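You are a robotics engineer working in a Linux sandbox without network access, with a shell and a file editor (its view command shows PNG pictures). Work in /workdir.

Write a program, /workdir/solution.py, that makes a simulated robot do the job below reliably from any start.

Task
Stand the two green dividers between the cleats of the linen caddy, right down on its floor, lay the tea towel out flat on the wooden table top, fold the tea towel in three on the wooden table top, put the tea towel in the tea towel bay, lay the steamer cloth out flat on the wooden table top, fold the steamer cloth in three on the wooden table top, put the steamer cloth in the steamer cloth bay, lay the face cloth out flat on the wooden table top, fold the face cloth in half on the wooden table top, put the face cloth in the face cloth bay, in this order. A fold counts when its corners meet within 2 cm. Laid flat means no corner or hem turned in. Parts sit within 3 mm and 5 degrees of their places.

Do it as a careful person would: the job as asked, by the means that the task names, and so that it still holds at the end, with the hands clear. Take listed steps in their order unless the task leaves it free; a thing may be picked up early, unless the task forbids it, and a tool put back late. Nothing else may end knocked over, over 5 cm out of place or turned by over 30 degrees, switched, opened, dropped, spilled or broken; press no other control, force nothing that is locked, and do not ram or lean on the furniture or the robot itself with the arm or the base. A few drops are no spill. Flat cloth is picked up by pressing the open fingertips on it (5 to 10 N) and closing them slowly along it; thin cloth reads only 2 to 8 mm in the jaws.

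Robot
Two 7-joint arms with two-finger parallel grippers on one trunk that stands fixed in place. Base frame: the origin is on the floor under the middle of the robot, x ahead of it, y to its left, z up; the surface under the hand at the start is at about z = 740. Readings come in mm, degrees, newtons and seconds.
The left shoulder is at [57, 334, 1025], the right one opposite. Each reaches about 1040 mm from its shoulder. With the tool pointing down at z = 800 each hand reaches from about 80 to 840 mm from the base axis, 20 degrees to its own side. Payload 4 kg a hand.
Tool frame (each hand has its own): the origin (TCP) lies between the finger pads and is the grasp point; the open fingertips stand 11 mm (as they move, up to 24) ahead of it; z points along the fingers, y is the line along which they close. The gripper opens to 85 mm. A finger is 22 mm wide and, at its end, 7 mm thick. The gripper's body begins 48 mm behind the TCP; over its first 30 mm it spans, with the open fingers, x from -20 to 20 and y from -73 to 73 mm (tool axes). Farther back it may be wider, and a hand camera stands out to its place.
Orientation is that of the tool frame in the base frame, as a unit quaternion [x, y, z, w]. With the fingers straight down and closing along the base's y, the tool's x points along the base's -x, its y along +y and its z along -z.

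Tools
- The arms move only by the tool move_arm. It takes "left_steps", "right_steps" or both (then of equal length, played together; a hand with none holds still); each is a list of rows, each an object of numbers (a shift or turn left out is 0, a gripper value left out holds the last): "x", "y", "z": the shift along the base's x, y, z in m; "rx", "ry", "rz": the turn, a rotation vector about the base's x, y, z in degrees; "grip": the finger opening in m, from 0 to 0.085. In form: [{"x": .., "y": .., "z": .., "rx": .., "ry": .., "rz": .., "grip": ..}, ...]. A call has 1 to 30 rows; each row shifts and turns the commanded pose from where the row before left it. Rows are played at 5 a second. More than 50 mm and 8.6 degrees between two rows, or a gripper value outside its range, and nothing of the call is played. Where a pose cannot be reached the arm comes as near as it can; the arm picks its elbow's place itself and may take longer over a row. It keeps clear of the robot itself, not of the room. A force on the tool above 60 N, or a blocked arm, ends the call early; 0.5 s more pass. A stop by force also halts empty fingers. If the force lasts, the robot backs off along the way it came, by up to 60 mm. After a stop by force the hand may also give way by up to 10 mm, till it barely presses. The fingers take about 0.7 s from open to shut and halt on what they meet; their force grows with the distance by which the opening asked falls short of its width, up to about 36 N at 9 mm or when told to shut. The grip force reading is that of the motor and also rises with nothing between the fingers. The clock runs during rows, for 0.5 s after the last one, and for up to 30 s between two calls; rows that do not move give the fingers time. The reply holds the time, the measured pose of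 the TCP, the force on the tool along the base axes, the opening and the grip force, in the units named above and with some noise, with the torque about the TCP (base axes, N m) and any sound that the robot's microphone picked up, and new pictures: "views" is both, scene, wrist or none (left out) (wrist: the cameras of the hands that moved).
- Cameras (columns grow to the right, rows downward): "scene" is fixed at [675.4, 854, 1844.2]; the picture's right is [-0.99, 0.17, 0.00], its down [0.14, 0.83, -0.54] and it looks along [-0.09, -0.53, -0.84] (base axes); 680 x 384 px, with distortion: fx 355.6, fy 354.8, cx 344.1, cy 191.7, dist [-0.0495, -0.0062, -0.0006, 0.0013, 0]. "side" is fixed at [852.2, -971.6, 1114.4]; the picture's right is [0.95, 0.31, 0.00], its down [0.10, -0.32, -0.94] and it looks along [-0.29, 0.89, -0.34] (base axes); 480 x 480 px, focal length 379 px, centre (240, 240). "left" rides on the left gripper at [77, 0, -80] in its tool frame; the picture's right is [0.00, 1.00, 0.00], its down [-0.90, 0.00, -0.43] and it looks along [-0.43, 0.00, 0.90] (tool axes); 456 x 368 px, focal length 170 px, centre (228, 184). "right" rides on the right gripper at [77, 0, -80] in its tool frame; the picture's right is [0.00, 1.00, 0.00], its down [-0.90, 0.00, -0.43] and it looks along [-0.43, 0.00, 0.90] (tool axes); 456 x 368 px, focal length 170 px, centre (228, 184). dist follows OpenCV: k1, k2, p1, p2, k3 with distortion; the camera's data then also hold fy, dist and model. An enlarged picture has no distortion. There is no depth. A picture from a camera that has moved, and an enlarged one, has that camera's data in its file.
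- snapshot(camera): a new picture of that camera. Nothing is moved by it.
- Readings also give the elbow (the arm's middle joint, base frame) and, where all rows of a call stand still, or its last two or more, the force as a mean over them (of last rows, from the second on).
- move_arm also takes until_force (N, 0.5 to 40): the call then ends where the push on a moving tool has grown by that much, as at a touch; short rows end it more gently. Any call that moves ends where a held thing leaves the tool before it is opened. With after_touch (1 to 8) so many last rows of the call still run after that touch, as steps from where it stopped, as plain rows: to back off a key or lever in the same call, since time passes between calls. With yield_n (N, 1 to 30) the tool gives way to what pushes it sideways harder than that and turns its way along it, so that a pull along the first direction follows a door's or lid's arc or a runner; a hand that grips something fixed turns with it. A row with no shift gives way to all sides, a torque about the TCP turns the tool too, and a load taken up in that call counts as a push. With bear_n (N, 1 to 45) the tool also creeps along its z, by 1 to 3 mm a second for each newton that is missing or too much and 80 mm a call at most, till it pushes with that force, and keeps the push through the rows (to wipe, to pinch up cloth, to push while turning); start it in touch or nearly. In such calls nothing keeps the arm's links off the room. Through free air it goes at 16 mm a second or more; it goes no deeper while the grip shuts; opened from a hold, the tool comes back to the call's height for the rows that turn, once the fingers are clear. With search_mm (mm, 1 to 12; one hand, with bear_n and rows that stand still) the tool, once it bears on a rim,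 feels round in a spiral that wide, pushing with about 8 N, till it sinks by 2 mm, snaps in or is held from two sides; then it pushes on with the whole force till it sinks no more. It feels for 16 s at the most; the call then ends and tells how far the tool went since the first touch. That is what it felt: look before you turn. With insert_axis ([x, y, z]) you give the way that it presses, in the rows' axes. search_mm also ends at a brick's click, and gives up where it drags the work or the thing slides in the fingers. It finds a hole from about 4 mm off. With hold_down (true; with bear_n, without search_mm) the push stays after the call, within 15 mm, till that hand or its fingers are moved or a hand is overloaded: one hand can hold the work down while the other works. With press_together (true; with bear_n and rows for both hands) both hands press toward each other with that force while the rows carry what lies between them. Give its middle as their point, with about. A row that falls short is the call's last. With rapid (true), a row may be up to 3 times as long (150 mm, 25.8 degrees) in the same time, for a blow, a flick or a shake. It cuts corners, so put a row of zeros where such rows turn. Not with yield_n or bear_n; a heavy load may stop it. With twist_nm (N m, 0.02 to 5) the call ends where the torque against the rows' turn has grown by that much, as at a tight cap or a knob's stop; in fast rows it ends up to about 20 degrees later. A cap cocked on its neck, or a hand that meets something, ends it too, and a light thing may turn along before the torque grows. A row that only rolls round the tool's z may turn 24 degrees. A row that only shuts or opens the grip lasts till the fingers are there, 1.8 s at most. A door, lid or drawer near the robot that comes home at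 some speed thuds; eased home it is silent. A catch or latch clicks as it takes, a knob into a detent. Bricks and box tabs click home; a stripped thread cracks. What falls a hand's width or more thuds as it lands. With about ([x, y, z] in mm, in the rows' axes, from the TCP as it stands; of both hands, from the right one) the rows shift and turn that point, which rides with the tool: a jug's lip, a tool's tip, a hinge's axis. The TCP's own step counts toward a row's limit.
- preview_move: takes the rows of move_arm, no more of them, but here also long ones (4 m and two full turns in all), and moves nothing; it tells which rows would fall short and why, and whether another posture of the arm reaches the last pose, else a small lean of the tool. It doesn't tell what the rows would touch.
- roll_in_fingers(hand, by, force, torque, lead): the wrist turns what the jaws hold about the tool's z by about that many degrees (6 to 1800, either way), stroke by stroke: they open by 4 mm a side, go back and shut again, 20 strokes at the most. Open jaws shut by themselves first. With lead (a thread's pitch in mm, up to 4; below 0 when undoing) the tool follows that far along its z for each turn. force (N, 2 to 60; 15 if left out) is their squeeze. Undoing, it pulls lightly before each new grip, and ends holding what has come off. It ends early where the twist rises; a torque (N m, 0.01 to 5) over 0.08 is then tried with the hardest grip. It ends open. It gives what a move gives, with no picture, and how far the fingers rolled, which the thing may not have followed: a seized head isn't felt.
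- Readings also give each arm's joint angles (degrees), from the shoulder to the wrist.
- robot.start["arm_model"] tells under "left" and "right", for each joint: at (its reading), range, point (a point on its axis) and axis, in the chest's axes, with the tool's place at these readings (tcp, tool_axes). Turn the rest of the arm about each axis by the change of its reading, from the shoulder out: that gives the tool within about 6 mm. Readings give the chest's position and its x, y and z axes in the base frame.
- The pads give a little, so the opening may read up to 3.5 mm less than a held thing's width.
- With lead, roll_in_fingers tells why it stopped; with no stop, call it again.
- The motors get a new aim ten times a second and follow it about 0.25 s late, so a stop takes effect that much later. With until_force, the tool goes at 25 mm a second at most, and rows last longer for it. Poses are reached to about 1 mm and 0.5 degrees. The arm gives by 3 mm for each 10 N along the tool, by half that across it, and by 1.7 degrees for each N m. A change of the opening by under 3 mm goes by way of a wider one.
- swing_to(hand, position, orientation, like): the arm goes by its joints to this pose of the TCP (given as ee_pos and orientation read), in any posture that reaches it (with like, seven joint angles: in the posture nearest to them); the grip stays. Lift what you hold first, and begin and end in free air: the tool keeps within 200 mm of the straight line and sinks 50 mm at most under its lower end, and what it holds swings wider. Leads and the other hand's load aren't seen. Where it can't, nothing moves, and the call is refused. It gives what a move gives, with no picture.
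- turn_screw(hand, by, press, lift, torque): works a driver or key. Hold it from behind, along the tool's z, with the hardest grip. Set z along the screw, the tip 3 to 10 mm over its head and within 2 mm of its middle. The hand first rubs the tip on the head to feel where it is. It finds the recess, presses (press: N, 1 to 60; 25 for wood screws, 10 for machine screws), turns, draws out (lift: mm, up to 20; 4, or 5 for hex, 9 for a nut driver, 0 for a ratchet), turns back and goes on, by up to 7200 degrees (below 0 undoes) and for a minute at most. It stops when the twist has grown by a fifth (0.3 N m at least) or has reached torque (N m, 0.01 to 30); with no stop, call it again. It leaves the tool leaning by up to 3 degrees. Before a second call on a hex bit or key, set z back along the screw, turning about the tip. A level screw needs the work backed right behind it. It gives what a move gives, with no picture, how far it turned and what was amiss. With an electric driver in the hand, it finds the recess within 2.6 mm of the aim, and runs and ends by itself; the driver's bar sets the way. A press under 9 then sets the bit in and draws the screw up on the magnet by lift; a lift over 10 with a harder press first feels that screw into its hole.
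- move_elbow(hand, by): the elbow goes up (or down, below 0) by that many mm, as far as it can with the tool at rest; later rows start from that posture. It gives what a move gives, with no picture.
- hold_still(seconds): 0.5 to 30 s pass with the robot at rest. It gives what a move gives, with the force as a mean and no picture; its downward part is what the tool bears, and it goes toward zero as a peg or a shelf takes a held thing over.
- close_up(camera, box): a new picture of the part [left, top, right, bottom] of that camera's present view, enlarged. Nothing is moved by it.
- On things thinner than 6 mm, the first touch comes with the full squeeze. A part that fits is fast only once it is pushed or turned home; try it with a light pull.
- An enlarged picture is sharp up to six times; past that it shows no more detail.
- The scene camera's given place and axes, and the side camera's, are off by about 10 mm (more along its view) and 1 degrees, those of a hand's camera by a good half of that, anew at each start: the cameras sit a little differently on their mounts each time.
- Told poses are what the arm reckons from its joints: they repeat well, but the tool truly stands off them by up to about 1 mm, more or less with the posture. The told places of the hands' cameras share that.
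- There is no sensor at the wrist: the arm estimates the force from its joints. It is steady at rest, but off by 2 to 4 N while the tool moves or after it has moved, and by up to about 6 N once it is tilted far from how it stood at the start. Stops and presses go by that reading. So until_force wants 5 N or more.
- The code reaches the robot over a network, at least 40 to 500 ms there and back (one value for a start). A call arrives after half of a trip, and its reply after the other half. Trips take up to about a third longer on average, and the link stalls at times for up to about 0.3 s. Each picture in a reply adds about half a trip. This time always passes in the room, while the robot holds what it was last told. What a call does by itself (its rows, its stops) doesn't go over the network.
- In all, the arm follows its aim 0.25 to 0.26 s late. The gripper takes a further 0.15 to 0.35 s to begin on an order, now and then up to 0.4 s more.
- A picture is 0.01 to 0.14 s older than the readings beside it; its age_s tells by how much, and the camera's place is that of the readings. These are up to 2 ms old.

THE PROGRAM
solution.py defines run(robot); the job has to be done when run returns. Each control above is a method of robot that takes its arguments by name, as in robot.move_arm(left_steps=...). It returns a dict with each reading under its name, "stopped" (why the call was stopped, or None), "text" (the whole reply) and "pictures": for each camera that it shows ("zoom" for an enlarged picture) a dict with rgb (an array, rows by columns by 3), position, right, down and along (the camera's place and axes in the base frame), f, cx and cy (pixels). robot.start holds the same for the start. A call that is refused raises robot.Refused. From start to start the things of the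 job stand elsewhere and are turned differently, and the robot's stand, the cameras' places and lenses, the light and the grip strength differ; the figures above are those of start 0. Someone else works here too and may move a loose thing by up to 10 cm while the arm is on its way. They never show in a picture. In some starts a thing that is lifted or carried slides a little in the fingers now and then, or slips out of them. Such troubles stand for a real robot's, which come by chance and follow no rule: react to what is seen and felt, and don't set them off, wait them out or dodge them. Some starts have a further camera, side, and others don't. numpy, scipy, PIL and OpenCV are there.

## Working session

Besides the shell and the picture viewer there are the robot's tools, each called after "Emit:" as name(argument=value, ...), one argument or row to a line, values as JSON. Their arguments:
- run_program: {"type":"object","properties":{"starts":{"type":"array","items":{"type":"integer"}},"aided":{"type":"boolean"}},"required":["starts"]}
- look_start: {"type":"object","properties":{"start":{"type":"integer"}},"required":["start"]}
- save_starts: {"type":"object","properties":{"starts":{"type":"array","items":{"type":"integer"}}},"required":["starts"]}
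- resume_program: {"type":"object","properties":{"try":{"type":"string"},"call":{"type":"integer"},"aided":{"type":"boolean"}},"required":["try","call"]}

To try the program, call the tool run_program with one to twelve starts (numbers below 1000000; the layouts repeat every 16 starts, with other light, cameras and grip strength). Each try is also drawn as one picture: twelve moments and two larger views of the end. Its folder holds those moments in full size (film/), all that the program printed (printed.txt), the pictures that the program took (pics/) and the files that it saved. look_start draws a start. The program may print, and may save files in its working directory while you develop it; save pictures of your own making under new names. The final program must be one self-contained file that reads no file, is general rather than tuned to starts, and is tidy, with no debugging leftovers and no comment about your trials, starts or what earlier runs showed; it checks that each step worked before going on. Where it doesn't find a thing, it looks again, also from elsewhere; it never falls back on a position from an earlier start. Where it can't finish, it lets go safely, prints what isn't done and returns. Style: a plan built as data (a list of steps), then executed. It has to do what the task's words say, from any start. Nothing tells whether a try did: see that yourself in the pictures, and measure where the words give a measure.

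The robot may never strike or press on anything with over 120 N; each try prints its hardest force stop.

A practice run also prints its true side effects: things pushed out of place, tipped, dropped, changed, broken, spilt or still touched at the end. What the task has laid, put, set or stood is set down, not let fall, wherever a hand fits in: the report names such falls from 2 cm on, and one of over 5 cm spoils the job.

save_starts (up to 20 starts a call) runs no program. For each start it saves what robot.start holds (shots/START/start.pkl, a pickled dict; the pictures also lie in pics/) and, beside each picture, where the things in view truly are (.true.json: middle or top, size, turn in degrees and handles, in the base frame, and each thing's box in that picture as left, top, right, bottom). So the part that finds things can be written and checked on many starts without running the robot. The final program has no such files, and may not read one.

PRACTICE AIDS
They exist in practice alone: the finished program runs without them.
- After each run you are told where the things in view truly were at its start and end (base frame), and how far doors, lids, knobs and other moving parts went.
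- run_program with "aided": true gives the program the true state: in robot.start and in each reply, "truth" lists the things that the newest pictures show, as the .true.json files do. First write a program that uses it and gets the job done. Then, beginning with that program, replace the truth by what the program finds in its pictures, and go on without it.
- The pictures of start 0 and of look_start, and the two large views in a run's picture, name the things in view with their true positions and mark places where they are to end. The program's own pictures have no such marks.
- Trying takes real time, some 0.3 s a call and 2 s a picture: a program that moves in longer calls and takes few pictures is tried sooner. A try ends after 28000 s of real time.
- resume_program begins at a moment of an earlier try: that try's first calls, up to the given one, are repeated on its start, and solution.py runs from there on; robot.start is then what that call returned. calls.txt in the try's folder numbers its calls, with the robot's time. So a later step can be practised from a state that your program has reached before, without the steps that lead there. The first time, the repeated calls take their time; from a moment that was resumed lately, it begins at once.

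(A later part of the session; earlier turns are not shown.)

```bash
cd /workdir; cat dev/p4_dividers.py dev/p5_shape.py
```

```text
# ---------------------------------------------------------------- dividers

def loose_dividers(bench, view):
    """The tops of the green bars that stand outside the caddy."""
    plan = Plan(view, (bench.low[0] - 60, bench.caddy.centre[1]), bench.high, bench.z + DIVIDER_HEIGHT, 2.0)
    green = morph(plan.classes == GREEN, cv2.MORPH_OPEN, 1)
    glint = morph(green, cv2.MORPH_DILATE, 5) & (plan.classes == GREY)
    points = plan.places((green | glint) & ~plan.inside(bench.caddy.corners(2)))
    tops = []
    while len(points) > 450 and len(tops) < 3:
        lines = []
        for angle in range(180):
            counts = np.convolve(np.histogram(points @ across(bearing(angle)), np.arange(-1501, 1502, 2))[0], [1, 2, 3, 3, 3, 2, 1], "same")
            lines.append((counts.max(), angle, 2 * counts.argmax() - 1500))
        _, angle, offset = max(lines)
        line = Box(offset * across(bearing(angle)), angle, DIVIDER_TOP)
        along, aside = line.local(points).T
        middles = np.arange(along.min(), along.max(), 1.0)
        beyond = np.abs(along[np.abs(aside) < 7] - middles[:, None]) - DIVIDER_TOP[0] / 2
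        score = (beyond < 0).sum(1) - 2 * (np.abs(beyond - 6) < 5).sum(1)
        if score.max() > 400:
            tops.append(line._replace(centre=line.point((np.median(middles[score >= 0.995 * score.max()]), 0))))
        points = points[np.abs(aside) > 14]
    return tops


def spot_divider(bench):
    """Bring the right camera straight over a loose divider and measure its top."""
    arms = bench.arms
    lookouts = [Box(bench.caddy.point(p), 0.0, DIVIDER_TOP) for p in ((0, 300), (-40, 480), (120, 330))]
    tops = loose_dividers(bench, bench.view("right"))
    for _ in range(7):
        if not tops and not lookouts:
            break
        aim = tops[0] if tops else lookouts.pop(0)
        azimuth = arms.azimuth("right", aim.centre)
        aim = aim._replace(angle=azimuth + wrap(aim.angle - azimuth, 180))
        bench.travel({"right": bench.camera_over("right", aim.point((50, 0)), 305 if tops else 420, aim.angle, 12)})
        tops = sorted(loose_dividers(bench, bench.view("right")), key=lambda top: length(top.centre - aim.centre))
        if tops and np.all(np.abs(aim.local(tops[0].centre)) < (30, 8)) and abs(wrap(tops[0].angle - aim.angle, 180)) < 4:
            z, frame = bench.z + DIVIDER_HEIGHT, tops[0].corners(25)
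            plan = Plan(bench.view("right", np.insert(frame, 2, z, 1)), frame.min(0), frame.max(0), z, 0.6)
            greenness = np.log((plan.rgb[..., 1] + 4.0) / (plan.rgb[..., 0] + 4.0))
            top, share = plan.fit(greenness, tops[0], [(np.zeros(2), DIVIDER_TOP)], (12, 5, 3))
            if share > 0.6:
                return top._replace(angle=aim.angle + wrap(top.angle - aim.angle, 180))
    raise Trouble("no loose divider is to be found")


def pick_divider(bench):
    """Grip a loose divider by its middle; gives its top as it stood and the pose of the hand on it."""
    arms = bench.arms
    top = spot_divider(bench)
    grasp = bench.stance("right", at(top.centre, bench.z + 24), top.angle, level=True)
    if grasp is None:
        raise Trouble("the divider is out of reach")
    bench.travel({"right": raised(grasp, 30, 26.0)})
    arms.settle("right", raised(grasp, 26))
    if not still_there(bench, top):
        raise Trouble("the divider has been moved")
    if arms.move({"right": grasp}, 25, until_force=7):
        arms.settle("right", grasp)
        grasp = arms.measured("right")
        arms.move({"right": [Pose(grip=0.0), Pose()]})
    if not 8 < arms.opening("right") < 15:
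        arms.go({"right": [Pose(grip=26.0), raised(grasp, 80)]})
        raise Trouble("the fingers missed the divider")
    return top, grasp


def still_there(bench, top):
    """Whether the half of the divider that the hand's camera sees is where it was measured."""
    frame = top.corners(40)
    plan = Plan(bench.view("right"), frame.min(0), frame.max(0), bench.z + DIVIDER_HEIGHT)
    bar = np.isin(plan.classes, (GREEN, GREY))
    shown = [plan.sample(bar, top.point([[(along, aside) for along in np.linspace(*span, 12)]])).mean()
             for span, aside in (((40, 135), 0), ((40, 135), 14), ((40, 135), -14), ((160, 168), 0))]
    return shown[0] > 0.9 and max(shown[1:3]) < 0.6 and shown[3] < 0.9


def way_into_slot(bench, seat, floor):
    """Poses that feel the held divider in: one end against the wall, then its lower edge against the cleats."""
    lengthwise, sideways = (at(bearing(bench.caddy.angle + turn), 0) for turn in (90, 0))
    rim, half = CADDY_RIM - CADDY_FLOOR, DIVIDER_TOP[1] / 2
    slanted = pivoted(seat, floor, sideways, -2.2)
    poses = [shifted(slanted, shift * lengthwise + height * UP) for shift, height in ((-4, rim + 12), (-4, rim), (3, rim), (2, rim))]
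    floor = floor + 2 * lengthwise
    level = shifted(seat, 2 * lengthwise)
    poses += [raised(level, rim - 2), raised(level, CLEAT_HEIGHT + 9)]
    options = []
    for side, lean in itertools.product((-1, 1), (20, 14)):
        leaning = pivoted(level, floor + side * half * sideways, lengthwise, side * lean)
        steps = [(leaning, -3.5, 7), (leaning, -3.5, -2), (leaning, 2, -2), (leaning, 1.6, -2), (level, 1.8, -2), (level, 1.8, -5)]
        steps = [shifted(pose, side * shift * sideways + (CLEAT_HEIGHT + height) * UP) for pose, shift, height in steps]
        options.append((min(bench.arms.slack("right", steps[0]), 10) + lean / 10, steps))
    return poses + max(options, key=lambda option: option[0])[1]


def seat_divider(bench, slot):
    """Stand a loose divider between a pair of cleats, down on the caddy's floor."""
    arms = bench.arms
    bench.caddy = bench.search_caddy(LABELS)
    top, grasp = pick_divider(bench)
    turn = Rotation.from_euler("z", bench.caddy.angle + math.copysign(90, top.angle + 30) - top.angle, degrees=True)
    floor = at(bench.caddy.point((SLOTS[slot], 0)), bench.z + CADDY_FLOOR)
    seat = Pose(floor + turn.apply(grasp.pos - at(top.centre, bench.z)), turn * grasp.rot)
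    entry, *way = way_into_slot(bench, seat, floor)
    if arms.move({"right": [raised(grasp, 62), raised(entry, 6), entry]}, 200):
        arms.settle("right", entry)
        if all(arms.move({"right": pose}, 25, until_force=12) for pose in way):
            arms.move({"right": raised(way[-1], -CLEAT_HEIGHT)}, 20, until_force=14)
    seated = arms.measured("right").pos[2] < seat.pos[2] + 2 and arms.opening("right") > 8
    if not seated and arms.opening("right") > 8:
        arms.go({"right": [raised(arms.aim["right"], entry.pos[2] + 6 - arms.aim["right"].pos[2]), raised(grasp, 62), raised(grasp, 14)]}, 200)
        arms.move({"right": raised(grasp, -3)}, 25, until_force=7)
    arms.go({"right": [Pose(grip=30.0), raised(arms.aim["right"], 70)]})
    if not seated:
        raise Trouble("the divider did not go down between the cleats")


# ---------------------------------------------------------------- seeing cloth

Cloth = namedtuple("Cloth", "name colour length width thickness layers bay")
TEA_TOWEL = Cloth("tea towel", BLUE, 380.0, 240.0, 2.0, 3, -150.0)
STEAMER_CLOTH = Cloth("steamer cloth", GREY, 250.0, 250.0, 2.0, 3, 3.5)
FACE_CLOTH = Cloth("face cloth", PINK, 240.0, 240.0, 5.0, 2, 153.5)
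CLOTHS = (TEA_TOWEL, STEAMER_CLOTH, FACE_CLOTH)

Tip = namedtuple("Tip", "index xy inward angle blunt")


def fabric(plan, cloth):
    """The cells of a plan that show this cloth; the tea towel's white checks are told by the blue beside them."""
    blue = morph(plan.classes == BLUE, cv2.MORPH_OPEN, 1.5 / plan.cell)
    checks = morph(blue, cv2.MORPH_DILATE, 9 / plan.cell) & np.isin(plan.classes, (BLUE, GREY))
    mask = checks if cloth.colour == BLUE else (plan.classes == cloth.colour) & ~checks
    return morph(morph(mask, cv2.MORPH_CLOSE, 1.5 / plan.cell), cv2.MORPH_OPEN, 1 / plan.cell)


class Shape:
    """The outline of a cloth seen from above, as points a millimetre apart that run counterclockwise."""

    def __init__(self, plan, mask):
        self.plan = plan
        contour = max(cv2.findContours(np.uint8(mask), cv2.RETR_EXTERNAL, cv2.CHAIN_APPROX_NONE)[0], key=len)
        self.mask = cv2.fillPoly(np.zeros(mask.shape, np.uint8), [contour], 1) > 0
        self.area = self.mask.sum() * plan.cell ** 2
        self.centre = plan.places(self.mask).mean(0)
        ring = gaussian_filter1d(plan.xy(contour[:, 0]), 1.0, axis=0, mode="wrap")
        ring = np.vstack([ring, ring[:1]])
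        run = np.r_[0, np.cumsum(np.linalg.norm(np.diff(ring, axis=0), axis=1))]
        self.outline = np.transpose([np.interp(np.arange(0, run[-1], 1.0), run, ring[:, k]) for k in (0, 1)])

    def stretch_of(self, first, last):
        return self.outline[np.arange(first, last + 1) % len(self.outline)]

    @cached_property
    def tips(self):
        """The outward bends of the outline; blunt is how far a bend stays behind the meeting point of its two sides."""
        ahead, behind = (np.roll(self.outline, shift, 0) - self.outline for shift in (-14, 14))
        bend = np.degrees(np.arctan2(behind[:, 1] * ahead[:, 0] - behind[:, 0] * ahead[:, 1], (behind * ahead).sum(1))) % 360
        tips = []
        for k in np.flatnonzero((bend < 150) & (bend == minimum_filter1d(bend, 25, mode="wrap"))):
            sides = [self.stretch_of(k + 5, k + 20), self.stretch_of(k - 20, k - 5)[::-1]]
            ways = [unit(side[8:].mean(0) - side[:8].mean(0)) for side in sides]
            angle = (heading(ways[1]) - heading(ways[0])) % 360
            inward = bearing(heading(ways[0]) + angle / 2)
            off_sides = [across(way) @ (self.outline[k] - side.mean(0)) for way, side in zip(ways, sides)]
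            tips.append(Tip(k, self.outline[k], inward, angle, (off_sides[0] - off_sides[1]) / 2))
        return tips

    @cached_property
    def frame(self):
        """The four corners, counterclockwise, at which straight lines along the outline's sides meet."""
        corners = cv2.boxPoints(cv2.minAreaRect(np.float32(self.outline))).astype(float)
        corners = corners[np.argsort([heading(corner - self.centre) for corner in corners])]
        for reach in (25, 8):
            lines = []
            for start, end in zip(corners, np.roll(corners, -1, 0)):
                way = unit(end - start)
                along, aside = ((self.outline - start) @ np.transpose([way, across(way)])).T
                side = self.outline[(np.abs(aside) < reach) & (along > 12) & (along < length(end - start) - 12)]
                line = cv2.fitLine(np.float32(side), cv2.DIST_L1, 0, 0.01, 0.01).ravel() if len(side) > 30 else np.r_[way, start]
                lines.append(np.r_[across(line[:2]), -across(line[:2]) @ line[2:]])
            meetings = np.cross(np.roll(lines, 1, 0), lines)
            corners = meetings[:, :2] / meetings[:, 2:]
        return corners

    @cached_property
    def sides(self):
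        """The length of the frame from each corner to the next."""
        return np.linalg.norm(np.roll(self.frame, -1, 0) - self.frame, axis=1)

    def size_errors(self, long, short):
        """How much longer each side of the frame is than that of a rectangle of this size."""
        return min((self.sides - size for size in ((long, short) * 2, (short, long) * 2)), key=length)

    def nearest_point(self, xy):
        return self.outline[np.argmin(np.linalg.norm(self.outline - xy, axis=1))]

    def depth(self, xy):
        """How far inside the outline each place lies; below 0 outside."""
        inside, outside = (cv2.distanceTransform(np.uint8(mask), cv2.DIST_L2, 5) for mask in (self.mask, ~self.mask))
        cells = np.clip(np.int32(np.round(self.plan.cells(xy))), 0, np.array(self.mask.shape[::-1]) - 1)
        return (inside - outside)[cells[..., 1], cells[..., 0]] * self.plan.cell


def cloth_on_table(bench, plan, cloth):
    """The largest patch of this cloth in a plan, the caddy left out; None if there is none to speak of."""
    mask = next(blobs(fabric(plan, cloth) & ~plan.inside(bench.caddy.corners(3))), None)
    return Shape(plan, mask) if mask is not None and mask.sum() * plan.cell ** 2 > 4000 else None


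def overview(bench, place, height=470.0):
    bench.travel({"left": bench.camera_over("left", place + (45, 0), height), "right": bench.rest("right")})
    return Plan(bench.view("left"), bench.low + 4, bench.high - 4, bench.z, 2.0)


def find_cloth(bench, cloth, place=None):
    """Bring the left camera over a cloth and give its shape."""
    lookouts = [bench.caddy.point(p) for p in ((40, 560), (100, 760), (150, 330), (-100, 400))]
    place = lookouts.pop(0) if place is None else place
    for _ in range(8):
        shape = cloth_on_table(bench, overview(bench, place), cloth)
        if shape is None and not lookouts:
            break
        if shape is None:
            place = lookouts.pop(0)
            continue
        low, high = np.maximum(shape.outline.min(0) - 45, bench.low + 4), np.minimum(shape.outline.max(0) + 45, bench.high - 4)
        if length((low + high) / 2 - place) < 75:
            view = bench.view("left", np.insert(Box((low + high) / 2, 0.0, high - low).corners(), 2, bench.z, 1))
            shape = cloth_on_table(bench, Plan(view, low, high, bench.z + cloth.thickness, 0.8), cloth)
            if shape:
                return shape
        place = (low + high) / 2
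    raise Trouble("the %s is not to be found on the table" % cloth.name)


def has_moved(bench, cloth, shape, hand, rise):
    """Whether the camera of a hand that hovers over a cloth sees it elsewhere; rise is how high the cloth may stand."""
    view = bench.view(hand)
    plan = Plan(view, np.maximum(view.eye[:2] - 190, bench.low + 6), np.minimum(view.eye[:2] + 190, bench.high - 6), shape.plan.z, 2.0)
    wrong = 0
    for mask, sign in ((plan.classes == WOOD, 1), (fabric(plan, cloth) & ~plan.inside(bench.caddy.corners(60)), -1)):
        places = plan.places(mask)
        leeway = 8 + rise * np.linalg.norm(places - view.eye[:2], axis=1) / (view.eye[2] - bench.z - rise)
        wrong += (sign * shape.depth(places) > leeway).sum() * plan.cell ** 2
    return wrong > 500
```

```bash
cd /workdir; cat dev/p6_grip.py dev/p7_cloth.py
```

```text
# ---------------------------------------------------------------- holding cloth

Hold = namedtuple("Hold", "xy inward")
Bite = namedtuple("Bite", "opening tilt swivel")
Station = namedtuple("Station", "xy z turn span", defaults=(0.0, None))


def finger_reach(opening):
    """How far the fingertips stand ahead of where they are when shut; they swing on links."""
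    return math.sqrt(57 ** 2 - (opening / 2 - 6) ** 2) - 56.7


class Finger:
    """One hand's part in a grip. The inner finger stays on the hold; the outer one closes toward it, lower by the bite's tilt."""

    def __init__(self, bench, hand, hold, yaw, bite, middle):
        self.bench, self.hand, self.hold, self.yaw, self.bite = bench, hand, hold, yaw, bite
        self.offset = hold.xy - middle
        closing = across(bearing(yaw))
        self.inward = closing * np.sign(closing @ hold.inward)
        self.shut = bench.stance(hand, at(hold.xy, bench.z), yaw, level=True)

    def fits(self, shape):
        """Whether both fingertips come down on the table, clear of the caddy and of other cloths."""
        places = self.hold.xy - np.outer((0, 0.5, 1), self.inward) * (self.bite.opening + 4)
        other = (shape.plan.sample(np.isin(shape.plan.classes, (BLUE, PINK, GREY)), places[None])[0] > 0.5) & (shape.depth(places) < -5)
        return self.shut is not None and not other.any() and all(self.bench.on_table(xy, 24) for xy in places)

    def on_table(self, opening):
        """The pose in which the lower fingertip touches the table at this opening."""
        cos, sin = bearing(self.bite.tilt)
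        tilted = pivoted(self.shut, tips_of(self.shut), at(across(self.inward), 0), -self.bite.tilt)
        return Pose(tilted.pos + at(-self.inward * cos * opening / 2, (opening / 2 + 7) * abs(sin) + finger_reach(opening)), tilted.rot, float(opening))

    def carrying(self, station):
        offset = self.offset if station.span is None else unit(self.offset) * station.span / 2
        return self.bench.stance(self.hand, at(station.xy + turned(offset, station.turn), self.bench.z + station.z), self.yaw + station.turn)

    def strain(self, poses, route):
        """A cost for leaning and twisting the hand; None if the wrist cannot follow the route."""
        if any(pose is None for pose in poses):
            return None
        turns = [0, 0] + [station.turn for station in route]
        twists = [self.yaw + turn - self.bench.arms.azimuth(self.hand, pose.pos) for turn, pose in zip(turns, poses)]
        leans = [math.degrees(math.acos(min(-pose.rot.apply(UP)[2], 1))) for pose in (self.shut, poses[-1])]
        return None if np.abs(twists).max() > 150 else 1.5 * leans[0] + 0.4 * leans[1] + 0.1 * np.abs(twists).max()


def finger_options(bench, shape, hand, hold, bite, middle, route):
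    """The ways in which a hand can take a hold and follow a route, as (cost, finger, poses)."""
    options = []
    for swivel, side in itertools.product({0, bite.swivel / 2, -bite.swivel / 2, bite.swivel, -bite.swivel}, (90, -90)):
        azimuth = bench.arms.azimuth(hand, hold.xy)
        finger = Finger(bench, hand, hold, azimuth + wrap(heading(hold.inward) + swivel + side - azimuth), bite, middle)
        if finger.fits(shape) and abs(finger.yaw + route[-1].turn - bench.arms.azimuth(hand, route[-1].xy)) < 170:
            poses = [finger.on_table(bite.opening), finger.on_table(0), *map(finger.carrying, route)]
            strain = finger.strain(poses, route)
            if strain is not None:
                options.append((strain + 0.6 * abs(swivel), finger, poses))
    return options


def choose_grip(bench, shape, holds, bite, routes):
    """The easiest way to take these holds and follow one of the (cost, stations) routes; None if there is none."""
    middle = np.mean([hold.xy for hold in holds], 0)
    best, best_cost = None, math.inf
    for (route_cost, route), hands in itertools.product(routes, itertools.permutations(HANDS, len(holds))):
        leftward = (holds[0].xy - holds[-1].xy) * (1 if hands[0] == "left" else -1)
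        crossed = any(turned(unit(leftward), turn)[1] < -0.25 for turn in [0] + [station.turn for station in route])
        if crossed or route_cost > best_cost:
            continue
        for choice in itertools.product(*(finger_options(bench, shape, hand, hold, bite, middle, route) for hand, hold in zip(hands, holds))):
            costs, fingers, paths = zip(*choice)
            if route_cost + sum(costs) < best_cost and (len(holds) == 1 or path_gap(*paths) > 8):
                best, best_cost = Grip(bench, fingers, route, route_cost + sum(costs)), route_cost + sum(costs)
    return best


class Grip:
    """One or two hands that pinch a cloth and take it along a route."""

    def __init__(self, bench, fingers, route, cost):
        self.bench, self.arms, self.route, self.cost = bench, bench.arms, route, cost
        self.fingers = {finger.hand: finger for finger in fingers}
        self.opening = fingers[0].bite.opening

    def hover(self, opening):
        goals = {hand: self.bench.rest(hand) for hand in HANDS}
        self.bench.travel(goals | {hand: raised(f.on_table(opening), 60, opening) for hand, f in self.fingers.items()})

    def stroke(self, openings, height, force):
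        """Press the fingertips on the cloth and slide them through these openings."""
        arms = self.arms
        arms.move({hand: raised(f.on_table(openings[0]), height) for hand, f in self.fingers.items()}, 120)
        for _ in range(4):
            arms.move({hand: [Pose()] * 5 for hand in self.fingers}, bear_n=force)
            if min(arms.force(hand)[2] for hand in self.fingers) > 0.6 * force:
                break
        arms.move({hand: [Pose(arms.aim[hand].pos + f.on_table(opening).pos - f.on_table(openings[0]).pos + at(f.inward, 0) * k / 50, None, opening)
                          for k, opening in enumerate(openings[1:], 1)] for hand, f in self.fingers.items()}, bear_n=force)

    def take(self, cloth, shape, rise):
        """Pinch the cloth, unless it has been moved; lets go again if a hand comes up empty."""
        self.hover(self.opening)
        if any(has_moved(self.bench, cloth, shape, hand, rise) for hand in self.fingers):
            raise Trouble("the %s has been moved" % cloth.name)
        self.stroke([*np.arange(self.opening, 3.9, -5.0), 0.0, 0.0, 0.0], 2 + 1.5 * cloth.thickness, 7)
        self.arms.move({hand: raised(self.arms.aim[hand], 12, 0.0) for hand in self.fingers}, 60)
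        if not self.holding():
            self.let_go()
            raise Trouble("the fingers missed the %s" % cloth.name)

    def holding(self):
        return all(self.arms.opening(hand) > 0.5 for hand in self.fingers)

    def span(self):
        return length(np.subtract(*(tips_of(self.arms.measured(hand)) for hand in self.fingers)))

    def paths(self, stations):
        paths = {hand: [f.carrying(station) for station in stations] for hand, f in self.fingers.items()}
        return None if any(pose is None for path in paths.values() for pose in path) else paths

    def carry(self, stations, speed):
        """Go through the stations; if that fails or a hand loses its hold, put the cloth down on the table."""
        paths = self.paths(stations)
        if not (paths and self.arms.move(paths, speed) and self.holding()):
            self.put_down()
            raise Undone("the cloth could not be carried: %s" % (self.arms.state["stopped"] or "it slipped or was out of reach"))

    def stretch(self, station, most):
        """Draw the hands apart till the cloth is taut between them; gives the span that leaves it so."""
        paths = self.paths([station._replace(span=most)])
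        if paths and not self.arms.move(paths, 16, until_force=6):
            return self.span() - 5
        return self.span()

    def put_down(self):
        """Lower whatever is held to the middle of the table, the hands staying as they are to each other."""
        tips = np.mean([tips_of(self.arms.aim[hand]) for hand in self.fingers], 0)
        goal = work_area(self.bench).centre - (60, 0)
        for height in (max(tips[2], self.bench.z + 150), self.bench.z + 12):
            paths = {}
            for hand in self.fingers:
                now = self.arms.aim[hand]
                others = np.mean([tips_of(self.arms.aim[h]) for h in self.fingers], 0)
                place = at(goal + (tips_of(now) - others)[:2], height)
                paths[hand] = self.bench.stance(hand, place, yaw_of(now)) or Pose(place - TIP * now.rot.apply(UP), now.rot)
            self.arms.move(paths, 200)
        self.let_go()

    def let_go(self, way=(0.0, 0.0)):
        """Open the fingers, easing the pinched edge over along this way, and lift the hands clear."""
        now = {hand: self.arms.aim[hand] for hand in self.fingers}
        self.arms.move({hand: [Pose(grip=22.0), shifted(pose, at(way, 1)), shifted(pose, at(way, 70))] for hand, pose in now.items()}, 120)


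def work_area(bench):
    """The stretch of table beside the caddy that both hands reach."""
    near, right = max(bench.low[0] + 30, 335.0), bench.caddy.corners()[:, 1].max() + 60
    return Box(np.array([near + 210, right + 135]), 0.0, (420.0, 270.0))


# ---------------------------------------------------------------- laying out, folding and stowing

Lay = namedtuple("Lay", "centre held corners")
AHEAD = np.array([1.0, 0.0])
CORNER_DEPTH, CORNER_TILT, EASE = 30.0, 2.5, 4.0


def descent(end, way, hang, turn, span=None, floor=0.0, drag=30.0):
    """Stations that let a cloth hanging this long down while drawing it out along a way, the fingers stopping at end."""
    return [Station(end - way * (hang + drag) * back, floor + z, turn, span)
            for back, z in ((1, hang + 14), (0.9, hang - 10), (0.65, 0.66 * hang), (0.15, 0.13 * hang + 4), (0, 8))]


def ascent(middle, top):
    """Stations that lift a cloth from where it was pinched and bring it to the top station."""
    return [Station(middle, min(90, 0.5 * top.z)),
            Station(middle + 0.15 * (top.xy - middle), 0.8 * top.z, top.turn / 3),
            Station(middle + 0.6 * (top.xy - middle), top.z, top.turn * 2 / 3), top._replace(span=None)]


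def hang_routes(middle, body, lays):
    """Routes that lift a cloth whose body lies this way from the fingers and lay it by one of the (cost, end, way, hang) lays."""
    routes = []
    for cost, end, way, hang in lays:
        shortest = wrap(heading(-way) - heading(body))
        for turn in (shortest, shortest - math.copysign(360, shortest)):
            if abs(turn) < 215:
                down = descent(end, way, hang, turn)
                routes.append((cost + 0.1 * abs(turn), ascent(middle, down[0]) + down))
    return routes


def cornerness(shape, lay):
    """For each tip of the outline, how likely it is one of the cloth's own corners."""
    likely = np.array([0.65 * math.exp(-((tip.angle - 88) / 17) ** 2) for tip in shape.tips])
    places = np.array([tip.xy for tip in shape.tips])
    if lay and length(shape.centre - lay.centre) < 130:
        distances = np.linalg.norm(places[:, None] - lay.held, axis=-1)
        if distances.min(0).max() < 45:
            trailing = distances.sum(1).argmax()
            likely[trailing] = 0.7 + likely[trailing] / 2
            for k, corner in zip(distances.argmin(0), lay.corners):
                likely[k] = max(likely[k], 0.9 * corner)
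    return likely


def corner_hold(tip, cloth, deeper):
    return Hold(tip.xy + tip.inward * (CORNER_DEPTH + cloth.thickness - 2 + deeper), tip.inward)


def corner_bite(cloth, deeper):
    return Bite(CORNER_DEPTH + cloth.thickness + 6 + deeper, CORNER_TILT + (cloth.thickness - 2) / 2, 40)


def hem_candidates(shape, cloth, likely):
    """Pairs of tips that may be the ends of one hem, as (score, first, second), the best first."""
    pairs = []
    for (i, a), (j, b) in itertools.permutations(enumerate(shape.tips), 2):
        chord, run = length(b.xy - a.xy), (b.index - a.index) % len(shape.outline)
        if 105 < chord < cloth.length + 10 and run < 1.7 * chord and max(likely[i], likely[j]) > 0.55:
            bulge = np.abs((shape.stretch_of(a.index, a.index + run) - a.xy) @ across(unit(b.xy - a.xy))).max()
            straight = math.exp(-(bulge / (0.12 * chord)) ** 2)
            whole = max(weight * math.exp(-((chord - side + 6) / 16) ** 2) for side, weight in ((cloth.width, 1), (cloth.length, 0.5)))
            reach = min(chord / cloth.width, 1) - 0.5 * (chord > cloth.width + 10)
            pairs.append((likely[i] + likely[j] + 0.5 * straight + 0.5 * whole * (0.4 + 0.6 * straight) + 0.7 * reach, i, j))
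    return sorted(pairs, reverse=True)


def hang_by_tip(bench, cloth, shape, deeper, lays):
    """Lift the cloth by its likeliest corner and draw it out on the table; its lowest point, a corner, trails."""
    likely = cornerness(shape, bench.last_lay.get(cloth))
    best = (-math.inf, None, 0.0)
    for k in np.argsort(-likely):
        score = 150 * likely[k] + 0.2 * length(shape.tips[k].xy - shape.centre)
        if score > best[0]:
            hold = corner_hold(shape.tips[k], cloth, deeper)
            routes = [(cost + abs(skew) / 3, route) for skew in (0, 50, -50) for cost, route in hang_routes(hold.xy, turned(hold.inward, skew), lays)]
            grip = choose_grip(bench, shape, [hold], corner_bite(cloth, deeper), routes)
            if grip and score - grip.cost > best[0]:
                best = (score - grip.cost, grip, likely[k])
    _, grip, corner = best
    if grip is None:
        raise Trouble("no tip of the %s is in reach" % cloth.name)
    grip.take(cloth, shape, 45)
    grip.carry(grip.route[:4], 250)
    grip.carry(grip.route[4:], 200)
    end, way = grip.route[-1].xy, unit(grip.route[-1].xy - grip.route[-2].xy)
    grip.let_go(EASE * way)
    bench.last_lay[cloth] = Lay(end - way * diagonal(cloth) * 0.53, np.array([end + 10 * way]), [corner > 0.7])


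def diagonal(cloth):
    return math.hypot(cloth.length, cloth.width) - 15


def hang_by_hem(bench, cloth, shape, deeper):
    """Lift the cloth by two tips of one hem, draw that taut and lay the cloth out; False if no such hem is in reach."""
    likely = cornerness(shape, bench.last_lay.get(cloth))
    area, hang = work_area(bench), cloth.length - 10
    lays = [(0, area.point((22 - area.size[0] / 2, 0)), -AHEAD, hang), (10, area.point((hang + 10 - area.size[0] / 2, 0)), AHEAD, hang)]
    best = (-math.inf, None, ())
    for score, i, j in hem_candidates(shape, cloth, likely)[:6]:
        if score > max(best[0], 1.9):
            holds = [corner_hold(shape.tips[k], cloth, deeper) for k in (i, j)]
            routes = hang_routes((holds[0].xy + holds[1].xy) / 2, across(unit(holds[1].xy - holds[0].xy)), lays)
            grip = choose_grip(bench, shape, holds, corner_bite(cloth, deeper), routes)
            if grip and score - grip.cost / 400 > best[0]:
                best = (score - grip.cost / 400, grip, (i, j))
    _, grip, pair = best
    if grip is None:
        return False
    grip.take(cloth, shape, 35)
    grip.carry(grip.route[:4], 250)
    span = grip.stretch(grip.route[3], cloth.length + 10)
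    aside = np.array([0.0, max(span + 30 - area.size[1], 0) / 2])
    down = [station._replace(xy=station.xy + aside, span=span) for station in grip.route[4:]]
    grip.carry(down if grip.paths(down) else grip.route[4:], 200)
    end, way = down[-1].xy, unit(down[-1].xy - down[-2].xy)
    held = np.array([tips_of(bench.arms.aim[hand])[:2] + 10 * way for hand in grip.fingers])
    grip.let_go(EASE * way)
    whole = min(abs(span + 25 - side) for side in (cloth.width, cloth.length)) < 20
    bench.last_lay[cloth] = Lay(end - way * hang / 2, held, [whole or likely[k] > 0.7 for k in pair])
    return True


def turned_in(shape):
    """Where the outline falls short of its frame, as (depth, hold for a stroke outward), the deepest first."""
    faults = []
    for k, corner in enumerate(shape.frame):
        way, back = (unit(shape.frame[(k + step) % 4] - corner) for step in (1, -1))
        inward = unit(way + back)
        depth = ((shape.outline - corner) @ inward).min()
        faults.append((depth, Hold(corner + inward * (2 * depth + 20), inward)))
        side = corner + np.outer(np.arange(35, shape.sides[k] - 35, 5), way)
        if len(side):
            depths = -shape.depth(side)
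            faults.append((depths.max(), Hold(side[depths.argmax()] + across(way) * (2 * depths.max() + 20), across(way))))
    return sorted(faults, key=lambda fault: -fault[0])


def is_flat(shape, cloth):
    errors = shape.size_errors(cloth.length, cloth.width)
    return np.abs(errors).max() < 12 and shape.area > 0.94 * cloth.length * cloth.width and turned_in(shape)[0][0] < 7


def smooth(bench, cloth, shape):
    """Pin the cloth with one finger and stroke what is turned in outward with the other; False if that will not do."""
    depth, hold = turned_in(shape)[0]
    if not 7 <= depth < 32 or np.abs(shape.size_errors(cloth.length, cloth.width)).max() > 18:
        return False
    bite = Bite(min(2 * depth + 26, 84.0), -1.5, 20)
    grip = choose_grip(bench, shape, [hold], bite, [(0, [Station(hold.xy, 50)])])
    if grip:
        grip.hover(0.0)
        grip.stroke(np.linspace(0, bite.opening, round(bite.opening / 6)), 1 + cloth.thickness, 6)
        bench.arms.go({hand: raised(bench.arms.aim[hand], 60) for hand in grip.fingers})
    return bool(grip)


def make_room(bench, cloth):
    """Move the other cloths out of the work area, each to the freest lane of the table; gives the place of this cloth."""
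    area = work_area(bench)
    for _ in range(5):
        plan = overview(bench, bench.caddy.point((40, 560)), 500)
        shapes = {c: shape for c in CLOTHS if (shape := cloth_on_table(bench, plan, c))}
        in_the_way = [c for c in shapes if c is not cloth and area.holds(plan.places(shapes[c].mask), 20).sum() * plan.cell ** 2 > 800]
        if not in_the_way:
            return shapes[cloth].centre if cloth in shapes else None
        other, lays = in_the_way[0], []
        taken = sum(shape.mask for c, shape in shapes.items() if c is not other)
        for y in np.arange(bench.high[1] - 110, area.centre[1] + 270, -30):
            end = np.array([bench.low[0] + 70 + diagonal(other), y])
            lane = end - np.array([(0, 0), (0.7, 0.36), (1, 0), (0.7, -0.36)]) * diagonal(other)
            lays.append(((taken * plan.inside(lane)).sum() * plan.cell ** 2 / 100, end, AHEAD, diagonal(other)))
        hang_by_tip(bench, other, find_cloth(bench, other, shapes[other].centre), 4 * next(bench.tries), sorted(lays, key=lambda lay: lay[0])[:2])
    raise Trouble("there is no room on the table")


def lay_flat(bench, cloth):
    """Hang and draw out the cloth, by one tip or by a hem, and smooth it, till it lies flat."""
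    place, strokes, hems = make_room(bench, cloth), 0, 0
    area = work_area(bench)
    for _ in range(24):
        shape = find_cloth(bench, cloth, place)
        if is_flat(shape, cloth):
            return
        if strokes < 4 and smooth(bench, cloth, shape):
            place, strokes = shape.centre, strokes + 1
            continue
        deeper, strokes = 4 * next(bench.tries), 0
        if hems < 4 and hang_by_hem(bench, cloth, shape, deeper):
            hems += 1
        else:
            hems = 0
            hang_by_tip(bench, cloth, shape, deeper, [(0, area.point((diagonal(cloth) + 15 - area.size[0] / 2, 0)), AHEAD, diagonal(cloth))])
        place = bench.last_lay[cloth].centre
    raise Trouble("the %s would not lie flat" % cloth.name)


def fold(bench, cloth):
    """Pinch a crease across the cloth and draw it over: from a third to the far hem, or from the middle till both halves trail."""
    shape = find_cloth(bench, cloth, bench.place)
    if not is_flat(shape, cloth):
        raise Undone("the %s no longer lies flat" % cloth.name)
    bite, grips = Bite(28.0 + 2 * cloth.thickness, 0.0, 0), []
    for k in range(4):
        a, b, c, d = np.roll(shape.frame, -k, 0)
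        way, run = unit(c + d - a - b), length(c + d - a - b) / 2
        if run > cloth.length - 30:
            inset, ridge = 14 * unit(b - a), bite.opening / 2
            holds = [Hold(start + (end - start) / cloth.layers + side * inset + ridge * way, way) for start, end, side in ((a, d, 1), (b, c, -1))]
            middle = (holds[0].xy + holds[1].xy) / 2
            if cloth.layers == 3:
                travel = (c + d) / 2 - ridge * way - middle
                route = [Station(middle + share * travel, 8 + rise * length(travel))
                         for share, rise in ((0.2, 0.2), (0.4, 0.38), (0.6, 0.38), (0.85, 0.18), (0.97, 0.05), (1, 0))]
            else:
                route = [Station(middle - ridge * way, run / 4)] + descent(middle + way * (run / 2 - 2 * ridge), way, run / 2 - ridge, 0.0, floor=cloth.thickness)
            grip = choose_grip(bench, shape, holds, bite, [(20 * (1 + way[0]), route)])
            if grip:
                grips.append((grip.cost, k, grip, way))
    if not grips:
        raise Undone("the %s lies out of reach for folding" % cloth.name)
    _, _, grip, way = min(grips)
    grip.take(cloth, shape, 8)
    grip.carry(grip.route, 120)
    grip.let_go(14 * way)
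    bench.crease, bench.place = way, grip.route[-1].xy - way * cloth.length / cloth.layers / 2


def is_folded(shape, cloth):
    width = cloth.length / cloth.layers
    errors = shape.size_errors(cloth.width, width)
    return -25 < errors.min() and errors.max() < 20 and shape.area < (cloth.width + 12) * (width + 18)


def stow(bench, cloth):
    """Pinch all layers at the creased edge, carry the cloth hanging and lay it into its bay."""
    bench.caddy = bench.search_caddy(SEATED_DIVIDERS)
    shape = find_cloth(bench, cloth, bench.place)
    if not is_folded(shape, cloth):
        raise Undone("the %s is not neatly folded" % cloth.name)
    k = np.argmax((shape.frame + np.roll(shape.frame, -1, 0)) @ bench.crease)
    a, b = np.roll(shape.frame, -k, 0)[:2]
    along, width = unit(b - a), cloth.length / cloth.layers
    holds = [Hold(corner + side * 25 * along + 32 * across(along), across(along)) for corner, side in ((a, 1), (b, -1))]
    middle, routes = (holds[0].xy + holds[1].xy) / 2, []
    for side in (-1, 1):
        way = side * bearing(bench.caddy.angle)
        turn = wrap(heading(-way) - heading(across(along)))
        down = descent(bench.caddy.point((cloth.bay, 0)) + way * (width / 2 - 20), way, width - 22, turn, floor=CADDY_FLOOR, drag=-8)
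        high = CADDY_FLOOR + DIVIDER_HEIGHT + width + 15
        up = [Station(middle + across(along) * width * share, z, turn * turning) for share, z, turning in ((0.15, 0.5 * width, 0), (0.35, high, 0), (0.35, high, 0.5))]
        routes.append((0.3 * abs(turn), up + [down[0]._replace(z=high)] + down))
    grip = choose_grip(bench, shape, holds, Bite(40.0, 4.0, 0), routes)
    if grip is None:
        raise Undone("the folded %s lies out of reach" % cloth.name)
    grip.take(cloth, shape, 22)
    grip.carry(grip.route[:4], 150)
    grip.carry(grip.route[4:], 80)
    grip.let_go(3 * unit(grip.route[-1].xy - grip.route[-2].xy))
```

```bash
cd /workdir; cat dev/dbg.py dev/r1.py dev/mock.py dev/lib.py dev/rs.py dev/mont.py; cat /tmp/c1.py; ls runs
```

```text
# ---- development helpers
import time, pickle, json
import os, builtins
_LOG = open('log.txt', 'w', buffering=1)
def print(*a, **k): builtins.print(*a, **k, file=_LOG)
def say(*a): builtins.print(*a); print(*a)
class Spy:
    def __init__(s, robot, verbose=True):
        s._r = robot; s.start = robot.start; s.Refused = robot.Refused; s.truth = {}; s.n = 0; s.verbose = verbose; s.t0 = time.time(); s.clock = 0
        s._take(robot.start)
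    def _take(s, r):
        seen = {}
        for t in r.get('truth', []) or []: seen.setdefault(t['name'], []).append(t)
        s.truth.update(seen)
        s.clock = r.get('clock', s.clock)
    def __getattr__(s, name):
        f = getattr(s._r, name)
        def call(**kw):
            s.n += 1
            r = f(**kw); s._take(r)
            if s.verbose and 'clock' in r:
                hands = [h for h in HANDS if h + '_steps' in kw or kw.get('hand') == h]
                o = {k: v for k, v in kw.items() if k in ('until_force', 'bear_n', 'rapid')}
                n = max([len(kw.get(h + '_steps', [])) for h in HANDS])
                print('  #%d t=%.1f real=%.0f %s %d %s' % (s.n, r['clock'], time.time() - s.t0, name, n, o or ''), ' | '.join('%s %s F%s o%.1f/%.0f j%s' % (h[0].upper(), r[h + '_ee_pos'], r[h + '_force'], r[h + '_opening'], r[h + '_finger_force'], np.round(r[h + '_joint angles']).astype(int).tolist()) for h in hands))
                if r['stopped']: print('     STOP', r['stopped'][:110])
                for l in r['text'].split('\n'):
                    if 'reach' in l or 'sound' in l or 'clear' in l or 'heard' in l: print('     !', l[:200])
            return r
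        return call
    def corners(s, name, show=True):
        t = s.truth[name][0]
        if show: print('  TRUTH', name, np.array(t['own_corners']).astype(int).tolist(), t['lies_open'], t['top_z'])
        return np.array(t['own_corners'])
    def zoom(s, cam, P, half):
        c = s.start['pictures'].get(cam) if 'pictures' in s.start else None
        if c is None or c.get('rgb') is None:
            if not hasattr(s, '_cams'): s._cams = {}
            if cam not in s._cams: s._cams[cam] = s.snapshot(camera=cam)['pictures'][cam]
            c = s._cams[cam]
        d = np.array(P) - c['position']; z = d @ c['along']
        u = c['cx'] + c['f'] * (d @ c['right']) / z; v = c['cy'] + c['f'] * (d @ c['down']) / z
        H, W = c['rgb'].shape[:2]; hv = c['f'] * half / z; hu = hv * W / H
        box = [int(max(0, u - hu)), int(max(0, v - hv)), int(min(W, u + hu)), int(min(H, v + hv))]
        return s.close_up(camera=cam, box=box)
def V(*a): return np.array(a, float)

import traceback
DATA = []
_find = find_cloth
def truth_line(robot, name):
    t = robot.truth[name][0]; c = np.array(t['own_corners'])
    return '%s open %.2f top %d sides %s' % (c.astype(int).tolist(), t['lies_open'], t['top_z'], [round(length(c[k] - c[k - 1])) for k in range(4)])
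def find_cloth(bench, cloth, place=None):
    s = _find(bench, cloth, place); bench.place = s.centre
    DATA.append(dict(name=cloth.name, pic=s.plan.view.picture, mount=bench.mount['left'], truth=bench.robot.truth.get(cloth.name, [None])[0], low=s.plan.low, high=s.plan.low + np.array(s.mask.shape) * 0.8, z=bench.z,
                     table=(bench.low, bench.high), caddy=tuple(bench.caddy), lay=bench.last_lay.get(cloth) and tuple(bench.last_lay[cloth]), n=bench.robot.n, acts=[]))
    pickle.dump(DATA, open('looks.pkl', 'wb'))
    print('LOOK', len(DATA) - 1, cloth.name, 'area %.2f' % (s.area / cloth.length / cloth.width), 'sides', np.round(s.sides), 'fault', round(turned_in(s)[0][0]), truth_line(bench.robot, cloth.name) if cloth.name in bench.robot.truth else '')
    return s
_stroke = Grip.stroke
def stroke(self, openings, height, force):
    print('STROKE', [(h, np.round(f.hold.xy).tolist(), round(f.yaw), round(math.degrees(math.acos(min(1, -f.shut.rot.apply(UP)[2]))))) for h, f in self.fingers.items()], 'turn', round(self.route[-1].turn), 'end', np.round(self.route[-1].xy), 'cost', round(self.cost))
    _stroke(self, openings, height, force)
    if DATA: DATA[-1]['acts'].append(([(h, f.hold.xy, f.inward) for h, f in self.fingers.items()], openings[0], [self.arms.opening(h) for h in self.fingers])); pickle.dump(DATA, open('looks.pkl', 'wb'))
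    print('OPEN', [self.arms.opening(h) for h in self.fingers])
Grip.stroke = stroke
_stretch = Grip.stretch
def stretch(self, station, most):
    a = self.span(); s = _stretch(self, station, most); print('SPAN', round(a), round(s)); return s
Grip.stretch = stretch
def attempt(tag, n, f, *a):
    for _ in range(n):
        try: f(*a); print('DONE', tag); return True
        except Undone as e: print('UNDONE', tag, e); return False
        except Trouble as e: print('TROUBLE', tag, e)
    return False
def main(robot, K):
    global CORNER_DEPTH, CORNER_TILT, EASE
    CORNER_DEPTH, CORNER_TILT, EASE = (30., 24.)[K % 2], (2.5, 4.)[K // 2 % 2], (4., 18.)[K // 4 % 2]
    b = Bench(robot); b.tries = itertools.repeat(0); b.survey(); out = []
    for slot in SLOTS: out.append(attempt(slot, 3, seat_divider, b, slot))
    for cloth in [CLOTHS[K % 3]]:
        if cloth is not TEA_TOWEL: make_room(b, TEA_TOWEL) if cloth is STEAMER_CLOTH else None
        for f in (lay_flat, fold, stow):
            out.append(attempt(f.__name__, 4, f, b, cloth))
            if not out[-1]: break
        b.travel({'left': b.rest('left'), 'right': b.camera_over('right', b.caddy.point((cloth.bay, 0)), 300)})
        b.view('right'); print('END', truth_line(robot, cloth.name))
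    say(out, len(DATA))
def run(robot):
    K = int(os.getcwd().split('start')[-1]) % 12
    try: main(Spy(robot), K)
    except Exception as e:
        print(traceback.format_exc()); say('FAIL', repr(e)[:200])
class Mock:
    Refused = Exception
    def __init__(s, k):
        s.start = pickle.load(open('/workdir/shots/%d/start.pkl' % k, 'rb'))
        s.start['truth'] = json.load(open('/workdir/shots/%d/pics/000_scene.true.json' % k))['things']
        s.st = {k: v for k, v in s.start.items()}; s.st['stopped'] = None; s.st['text'] = ''; s.mingap = 1e9; s.minslack = 1e9; s.arms = None
    def swing_to(s, hand, position, orientation, like):
        s.st[hand + '_ee_pos'] = position; s.st[hand + '_orientation'] = orientation; return dict(s.st)
    def move_arm(s, **kw):
        n = max(len(kw.get(h + '_steps', [])) for h in HANDS); assert 0 < n <= 30
        for i in range(n):
            P = {}
            for h in HANDS:
                p = np.array(s.st[h + '_ee_pos']); R = Rotation.from_quat(s.st[h + '_orientation'])
                if h + '_steps' in kw:
                    r = kw[h + '_steps'][i]; d = V(r['x'], r['y'], r['z']) * 1000; w = V(r['rx'], r['ry'], r['rz'])
                    assert length(d) <= 50 and length(w) <= 8.6 or kw.get('rapid')
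                    p = p + d; R = Rotation.from_rotvec(w, degrees=True) * R
                    if 'grip' in r: s.st[h + '_opening'] = max(2, r['grip'] * 1000)
                    s.st[h + '_force'] = [0, 0, 7]
                s.st[h + '_ee_pos'] = np.round(p, 1).tolist(); s.st[h + '_orientation'] = R.as_quat().tolist(); P[h] = Pose(p, R)
                if s.arms: s.minslack = min(s.minslack, s.arms.slack(h, P[h]))
            s.mingap = min(s.mingap, hand_gap(*P.values()))
        s.st['clock'] += n / 5 + 0.7
        return dict(s.st)
    def snapshot(s, camera): return dict(s.st, pictures={camera: s.start['pictures'][camera]})
    def close_up(s, camera, box): return dict(s.st, pictures={'zoom': s.start['pictures'][camera]})
def mock_bench(k):
    m = Mock(k); robot = Spy(m); b = Bench(robot)
    T = np.array(robot.truth['wooden table top'][0]['top'])[:2]
    b.low, b.high = T - (345, 595), T + (342, 595); b.caddy = Box(T + (-66.5, -410), 0., CADDY_SIZE)
    for h in HANDS: b.arms.swing(h, b.rest(h))
    m.arms = b.arms
    return m, robot, b
import pickle, json, glob, os, sys
from PIL import Image
for _f in sorted(glob.glob('/workdir/dev/p[0-9]*_*.py')): exec(compile(open(_f).read(), _f, 'exec'))
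def load(f):
    d = json.load(open(f[:-4] + '.json')); d = {k: (np.array(v) if isinstance(v, list) else v) for k, v in d.items()}
    d['rgb'] = np.array(Image.open(f).convert('RGB')); return d
def show(ims, cols=3, out='/tmp/m.png', flip=False):
    ims = [np.stack([i] * 3, -1) if i.ndim == 2 else i for i in ims]
    ims = [np.clip(i, 0, 255).astype(np.uint8) if i.dtype != bool else i.astype(np.uint8) * 255 for i in ims]
    if flip: ims = [i[::-1, ::-1] for i in ims]
    h = max(i.shape[0] for i in ims) + 2; w = max(i.shape[1] for i in ims) + 2; cols = min(cols, len(ims))
    W = np.zeros((h * ((len(ims) + cols - 1) // cols), w * cols, 3), np.uint8)
    for k, i in enumerate(ims): W[k // cols * h:k // cols * h + i.shape[0], k % cols * w:k % cols * w + i.shape[1]] = i
    Image.fromarray(W).save(out)
def V(*a): return np.array(a, float)
import traceback
def variant():
    k = 0
    while True:
        try: os.mkdir('/tmp/var/%d' % k); return k
        except FileExistsError: k += 1
def resumed(robot, k):
    class R:
        def __getattr__(s, n): return getattr(robot, n)
    r = R(); st = pickle.load(open('/workdir/shots/%d/start.pkl' % k, 'rb'))
    r.start = dict({a: st[a] for a in ('arm_model', 'chest position')}, **robot.start)
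    spy = Spy(r); b = Bench(spy)
    d = pickle.load(open(LOOKS, 'rb'))[0]
    b.mount['left'], b.low, b.high, b.caddy, b.z = d[3], d[5], d[6], Box(d[7], 0., CADDY_SIZE), d[8]
    return spy, b
def tipshot(b, hand='left'):
    return b.robot.close_up(camera=hand, box=[228 - 62, 217 - 62, 228 + 62, 217 + 38])
import sys
from PIL import Image, ImageDraw
def mont(files, out='/tmp/m.png', cols=3, scale=1.0):
    ims=[Image.open(f).convert('RGB') for f in files]
    ims=[i.resize((int(i.width*scale),int(i.height*scale)),Image.LANCZOS) for i in ims]
    w=max(i.width for i in ims);h=max(i.height for i in ims)
    cols=min(cols,len(ims))
    W=Image.new('RGB',(w*cols,h*((len(ims)+cols-1)//cols)))
    for k,(i,f) in enumerate(zip(ims,files)):
        d=ImageDraw.Draw(i); t=f.split('/')[-1][:-4]; d.rectangle([0,0,6*len(t)+4,12],fill=(0,0,0)); d.text((2,0),t,fill=(255,255,0))
        W.paste(i,((k%cols)*w,(k//cols)*h))
    W.save(out)
if __name__=='__main__':
    mont(sys.argv[3:],cols=int(sys.argv[1]),scale=float(sys.argv[2]))
exec(open('/workdir/dev/lib.py').read())
ims=[]
for f,ks in (('3',(0,1)),('8',(0,1,3)),('7',(0,1,2)),('1',(0,1,2,6))):
    D = pickle.load(open('/workdir/runs/006_start%s/looks.pkl'%f,'rb'))
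    for k in ks:
        tag,name,pic,mount,t,low,high,cc,z = D[k]; cl=[c for c in CLOTHS if c.name==name][0]
        m=np.array(t['corners'])[:,:2]; m=(m.min(0)+m.max(0))/2
        v=View(pic,mount); v.clear_part=lambda: np.ones(pic['rgb'].shape[:2],np.uint8)
        p=Plan(v,m-190,m+190,z+cl.thickness,0.8); s=Shape(p,next(blobs(fabric(p,cl))))
        im=cv2.resize(p.rgb[::-1,::-1],None,fx=0.7,fy=0.7,interpolation=cv2.INTER_AREA).copy(); P=lambda xy: tuple(np.int32((np.array(p.seen.shape[::-1])-1-p.cells(xy))*0.7).tolist())
        for q in s.outline[::4]: cv2.circle(im,P(q),0,(0,255,0))
        oc=np.array(t['own_corners'])[:,:2]
        for q in oc: cv2.circle(im,P(q),5,(255,0,0))
        for tp in s.tips:
            cv2.line(im,P(tp.xy),P(tp.xy+20*tp.inward),(255,255,0)); cv2.putText(im,'%d %.1f'%(tp.angle,tp.blunt),P(tp.xy-8*tp.inward),0,0.35,(255,255,255))
        ims.append(im)
show(ims,4)
002_start0
003_start0
003_start3
003_start5
004_start0
004_start1
004_start2
004_start26
004_start27
004_start28
004_start29
004_start3
004_start4
004_start5
004_start6
004_start9
005_start0
005_start1
005_start2
005_start3
005_start4
005_start5
006_start0
006_start1
006_start10
006_start11
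006_start2
006_start3
006_start4
006_start5
006_start6
006_start7
006_start8
006_start9
007_start1
008_start1
009_start1
010_start1
011_start1
012_start1
013_start1
014_start1
015_start1
016_start1
```

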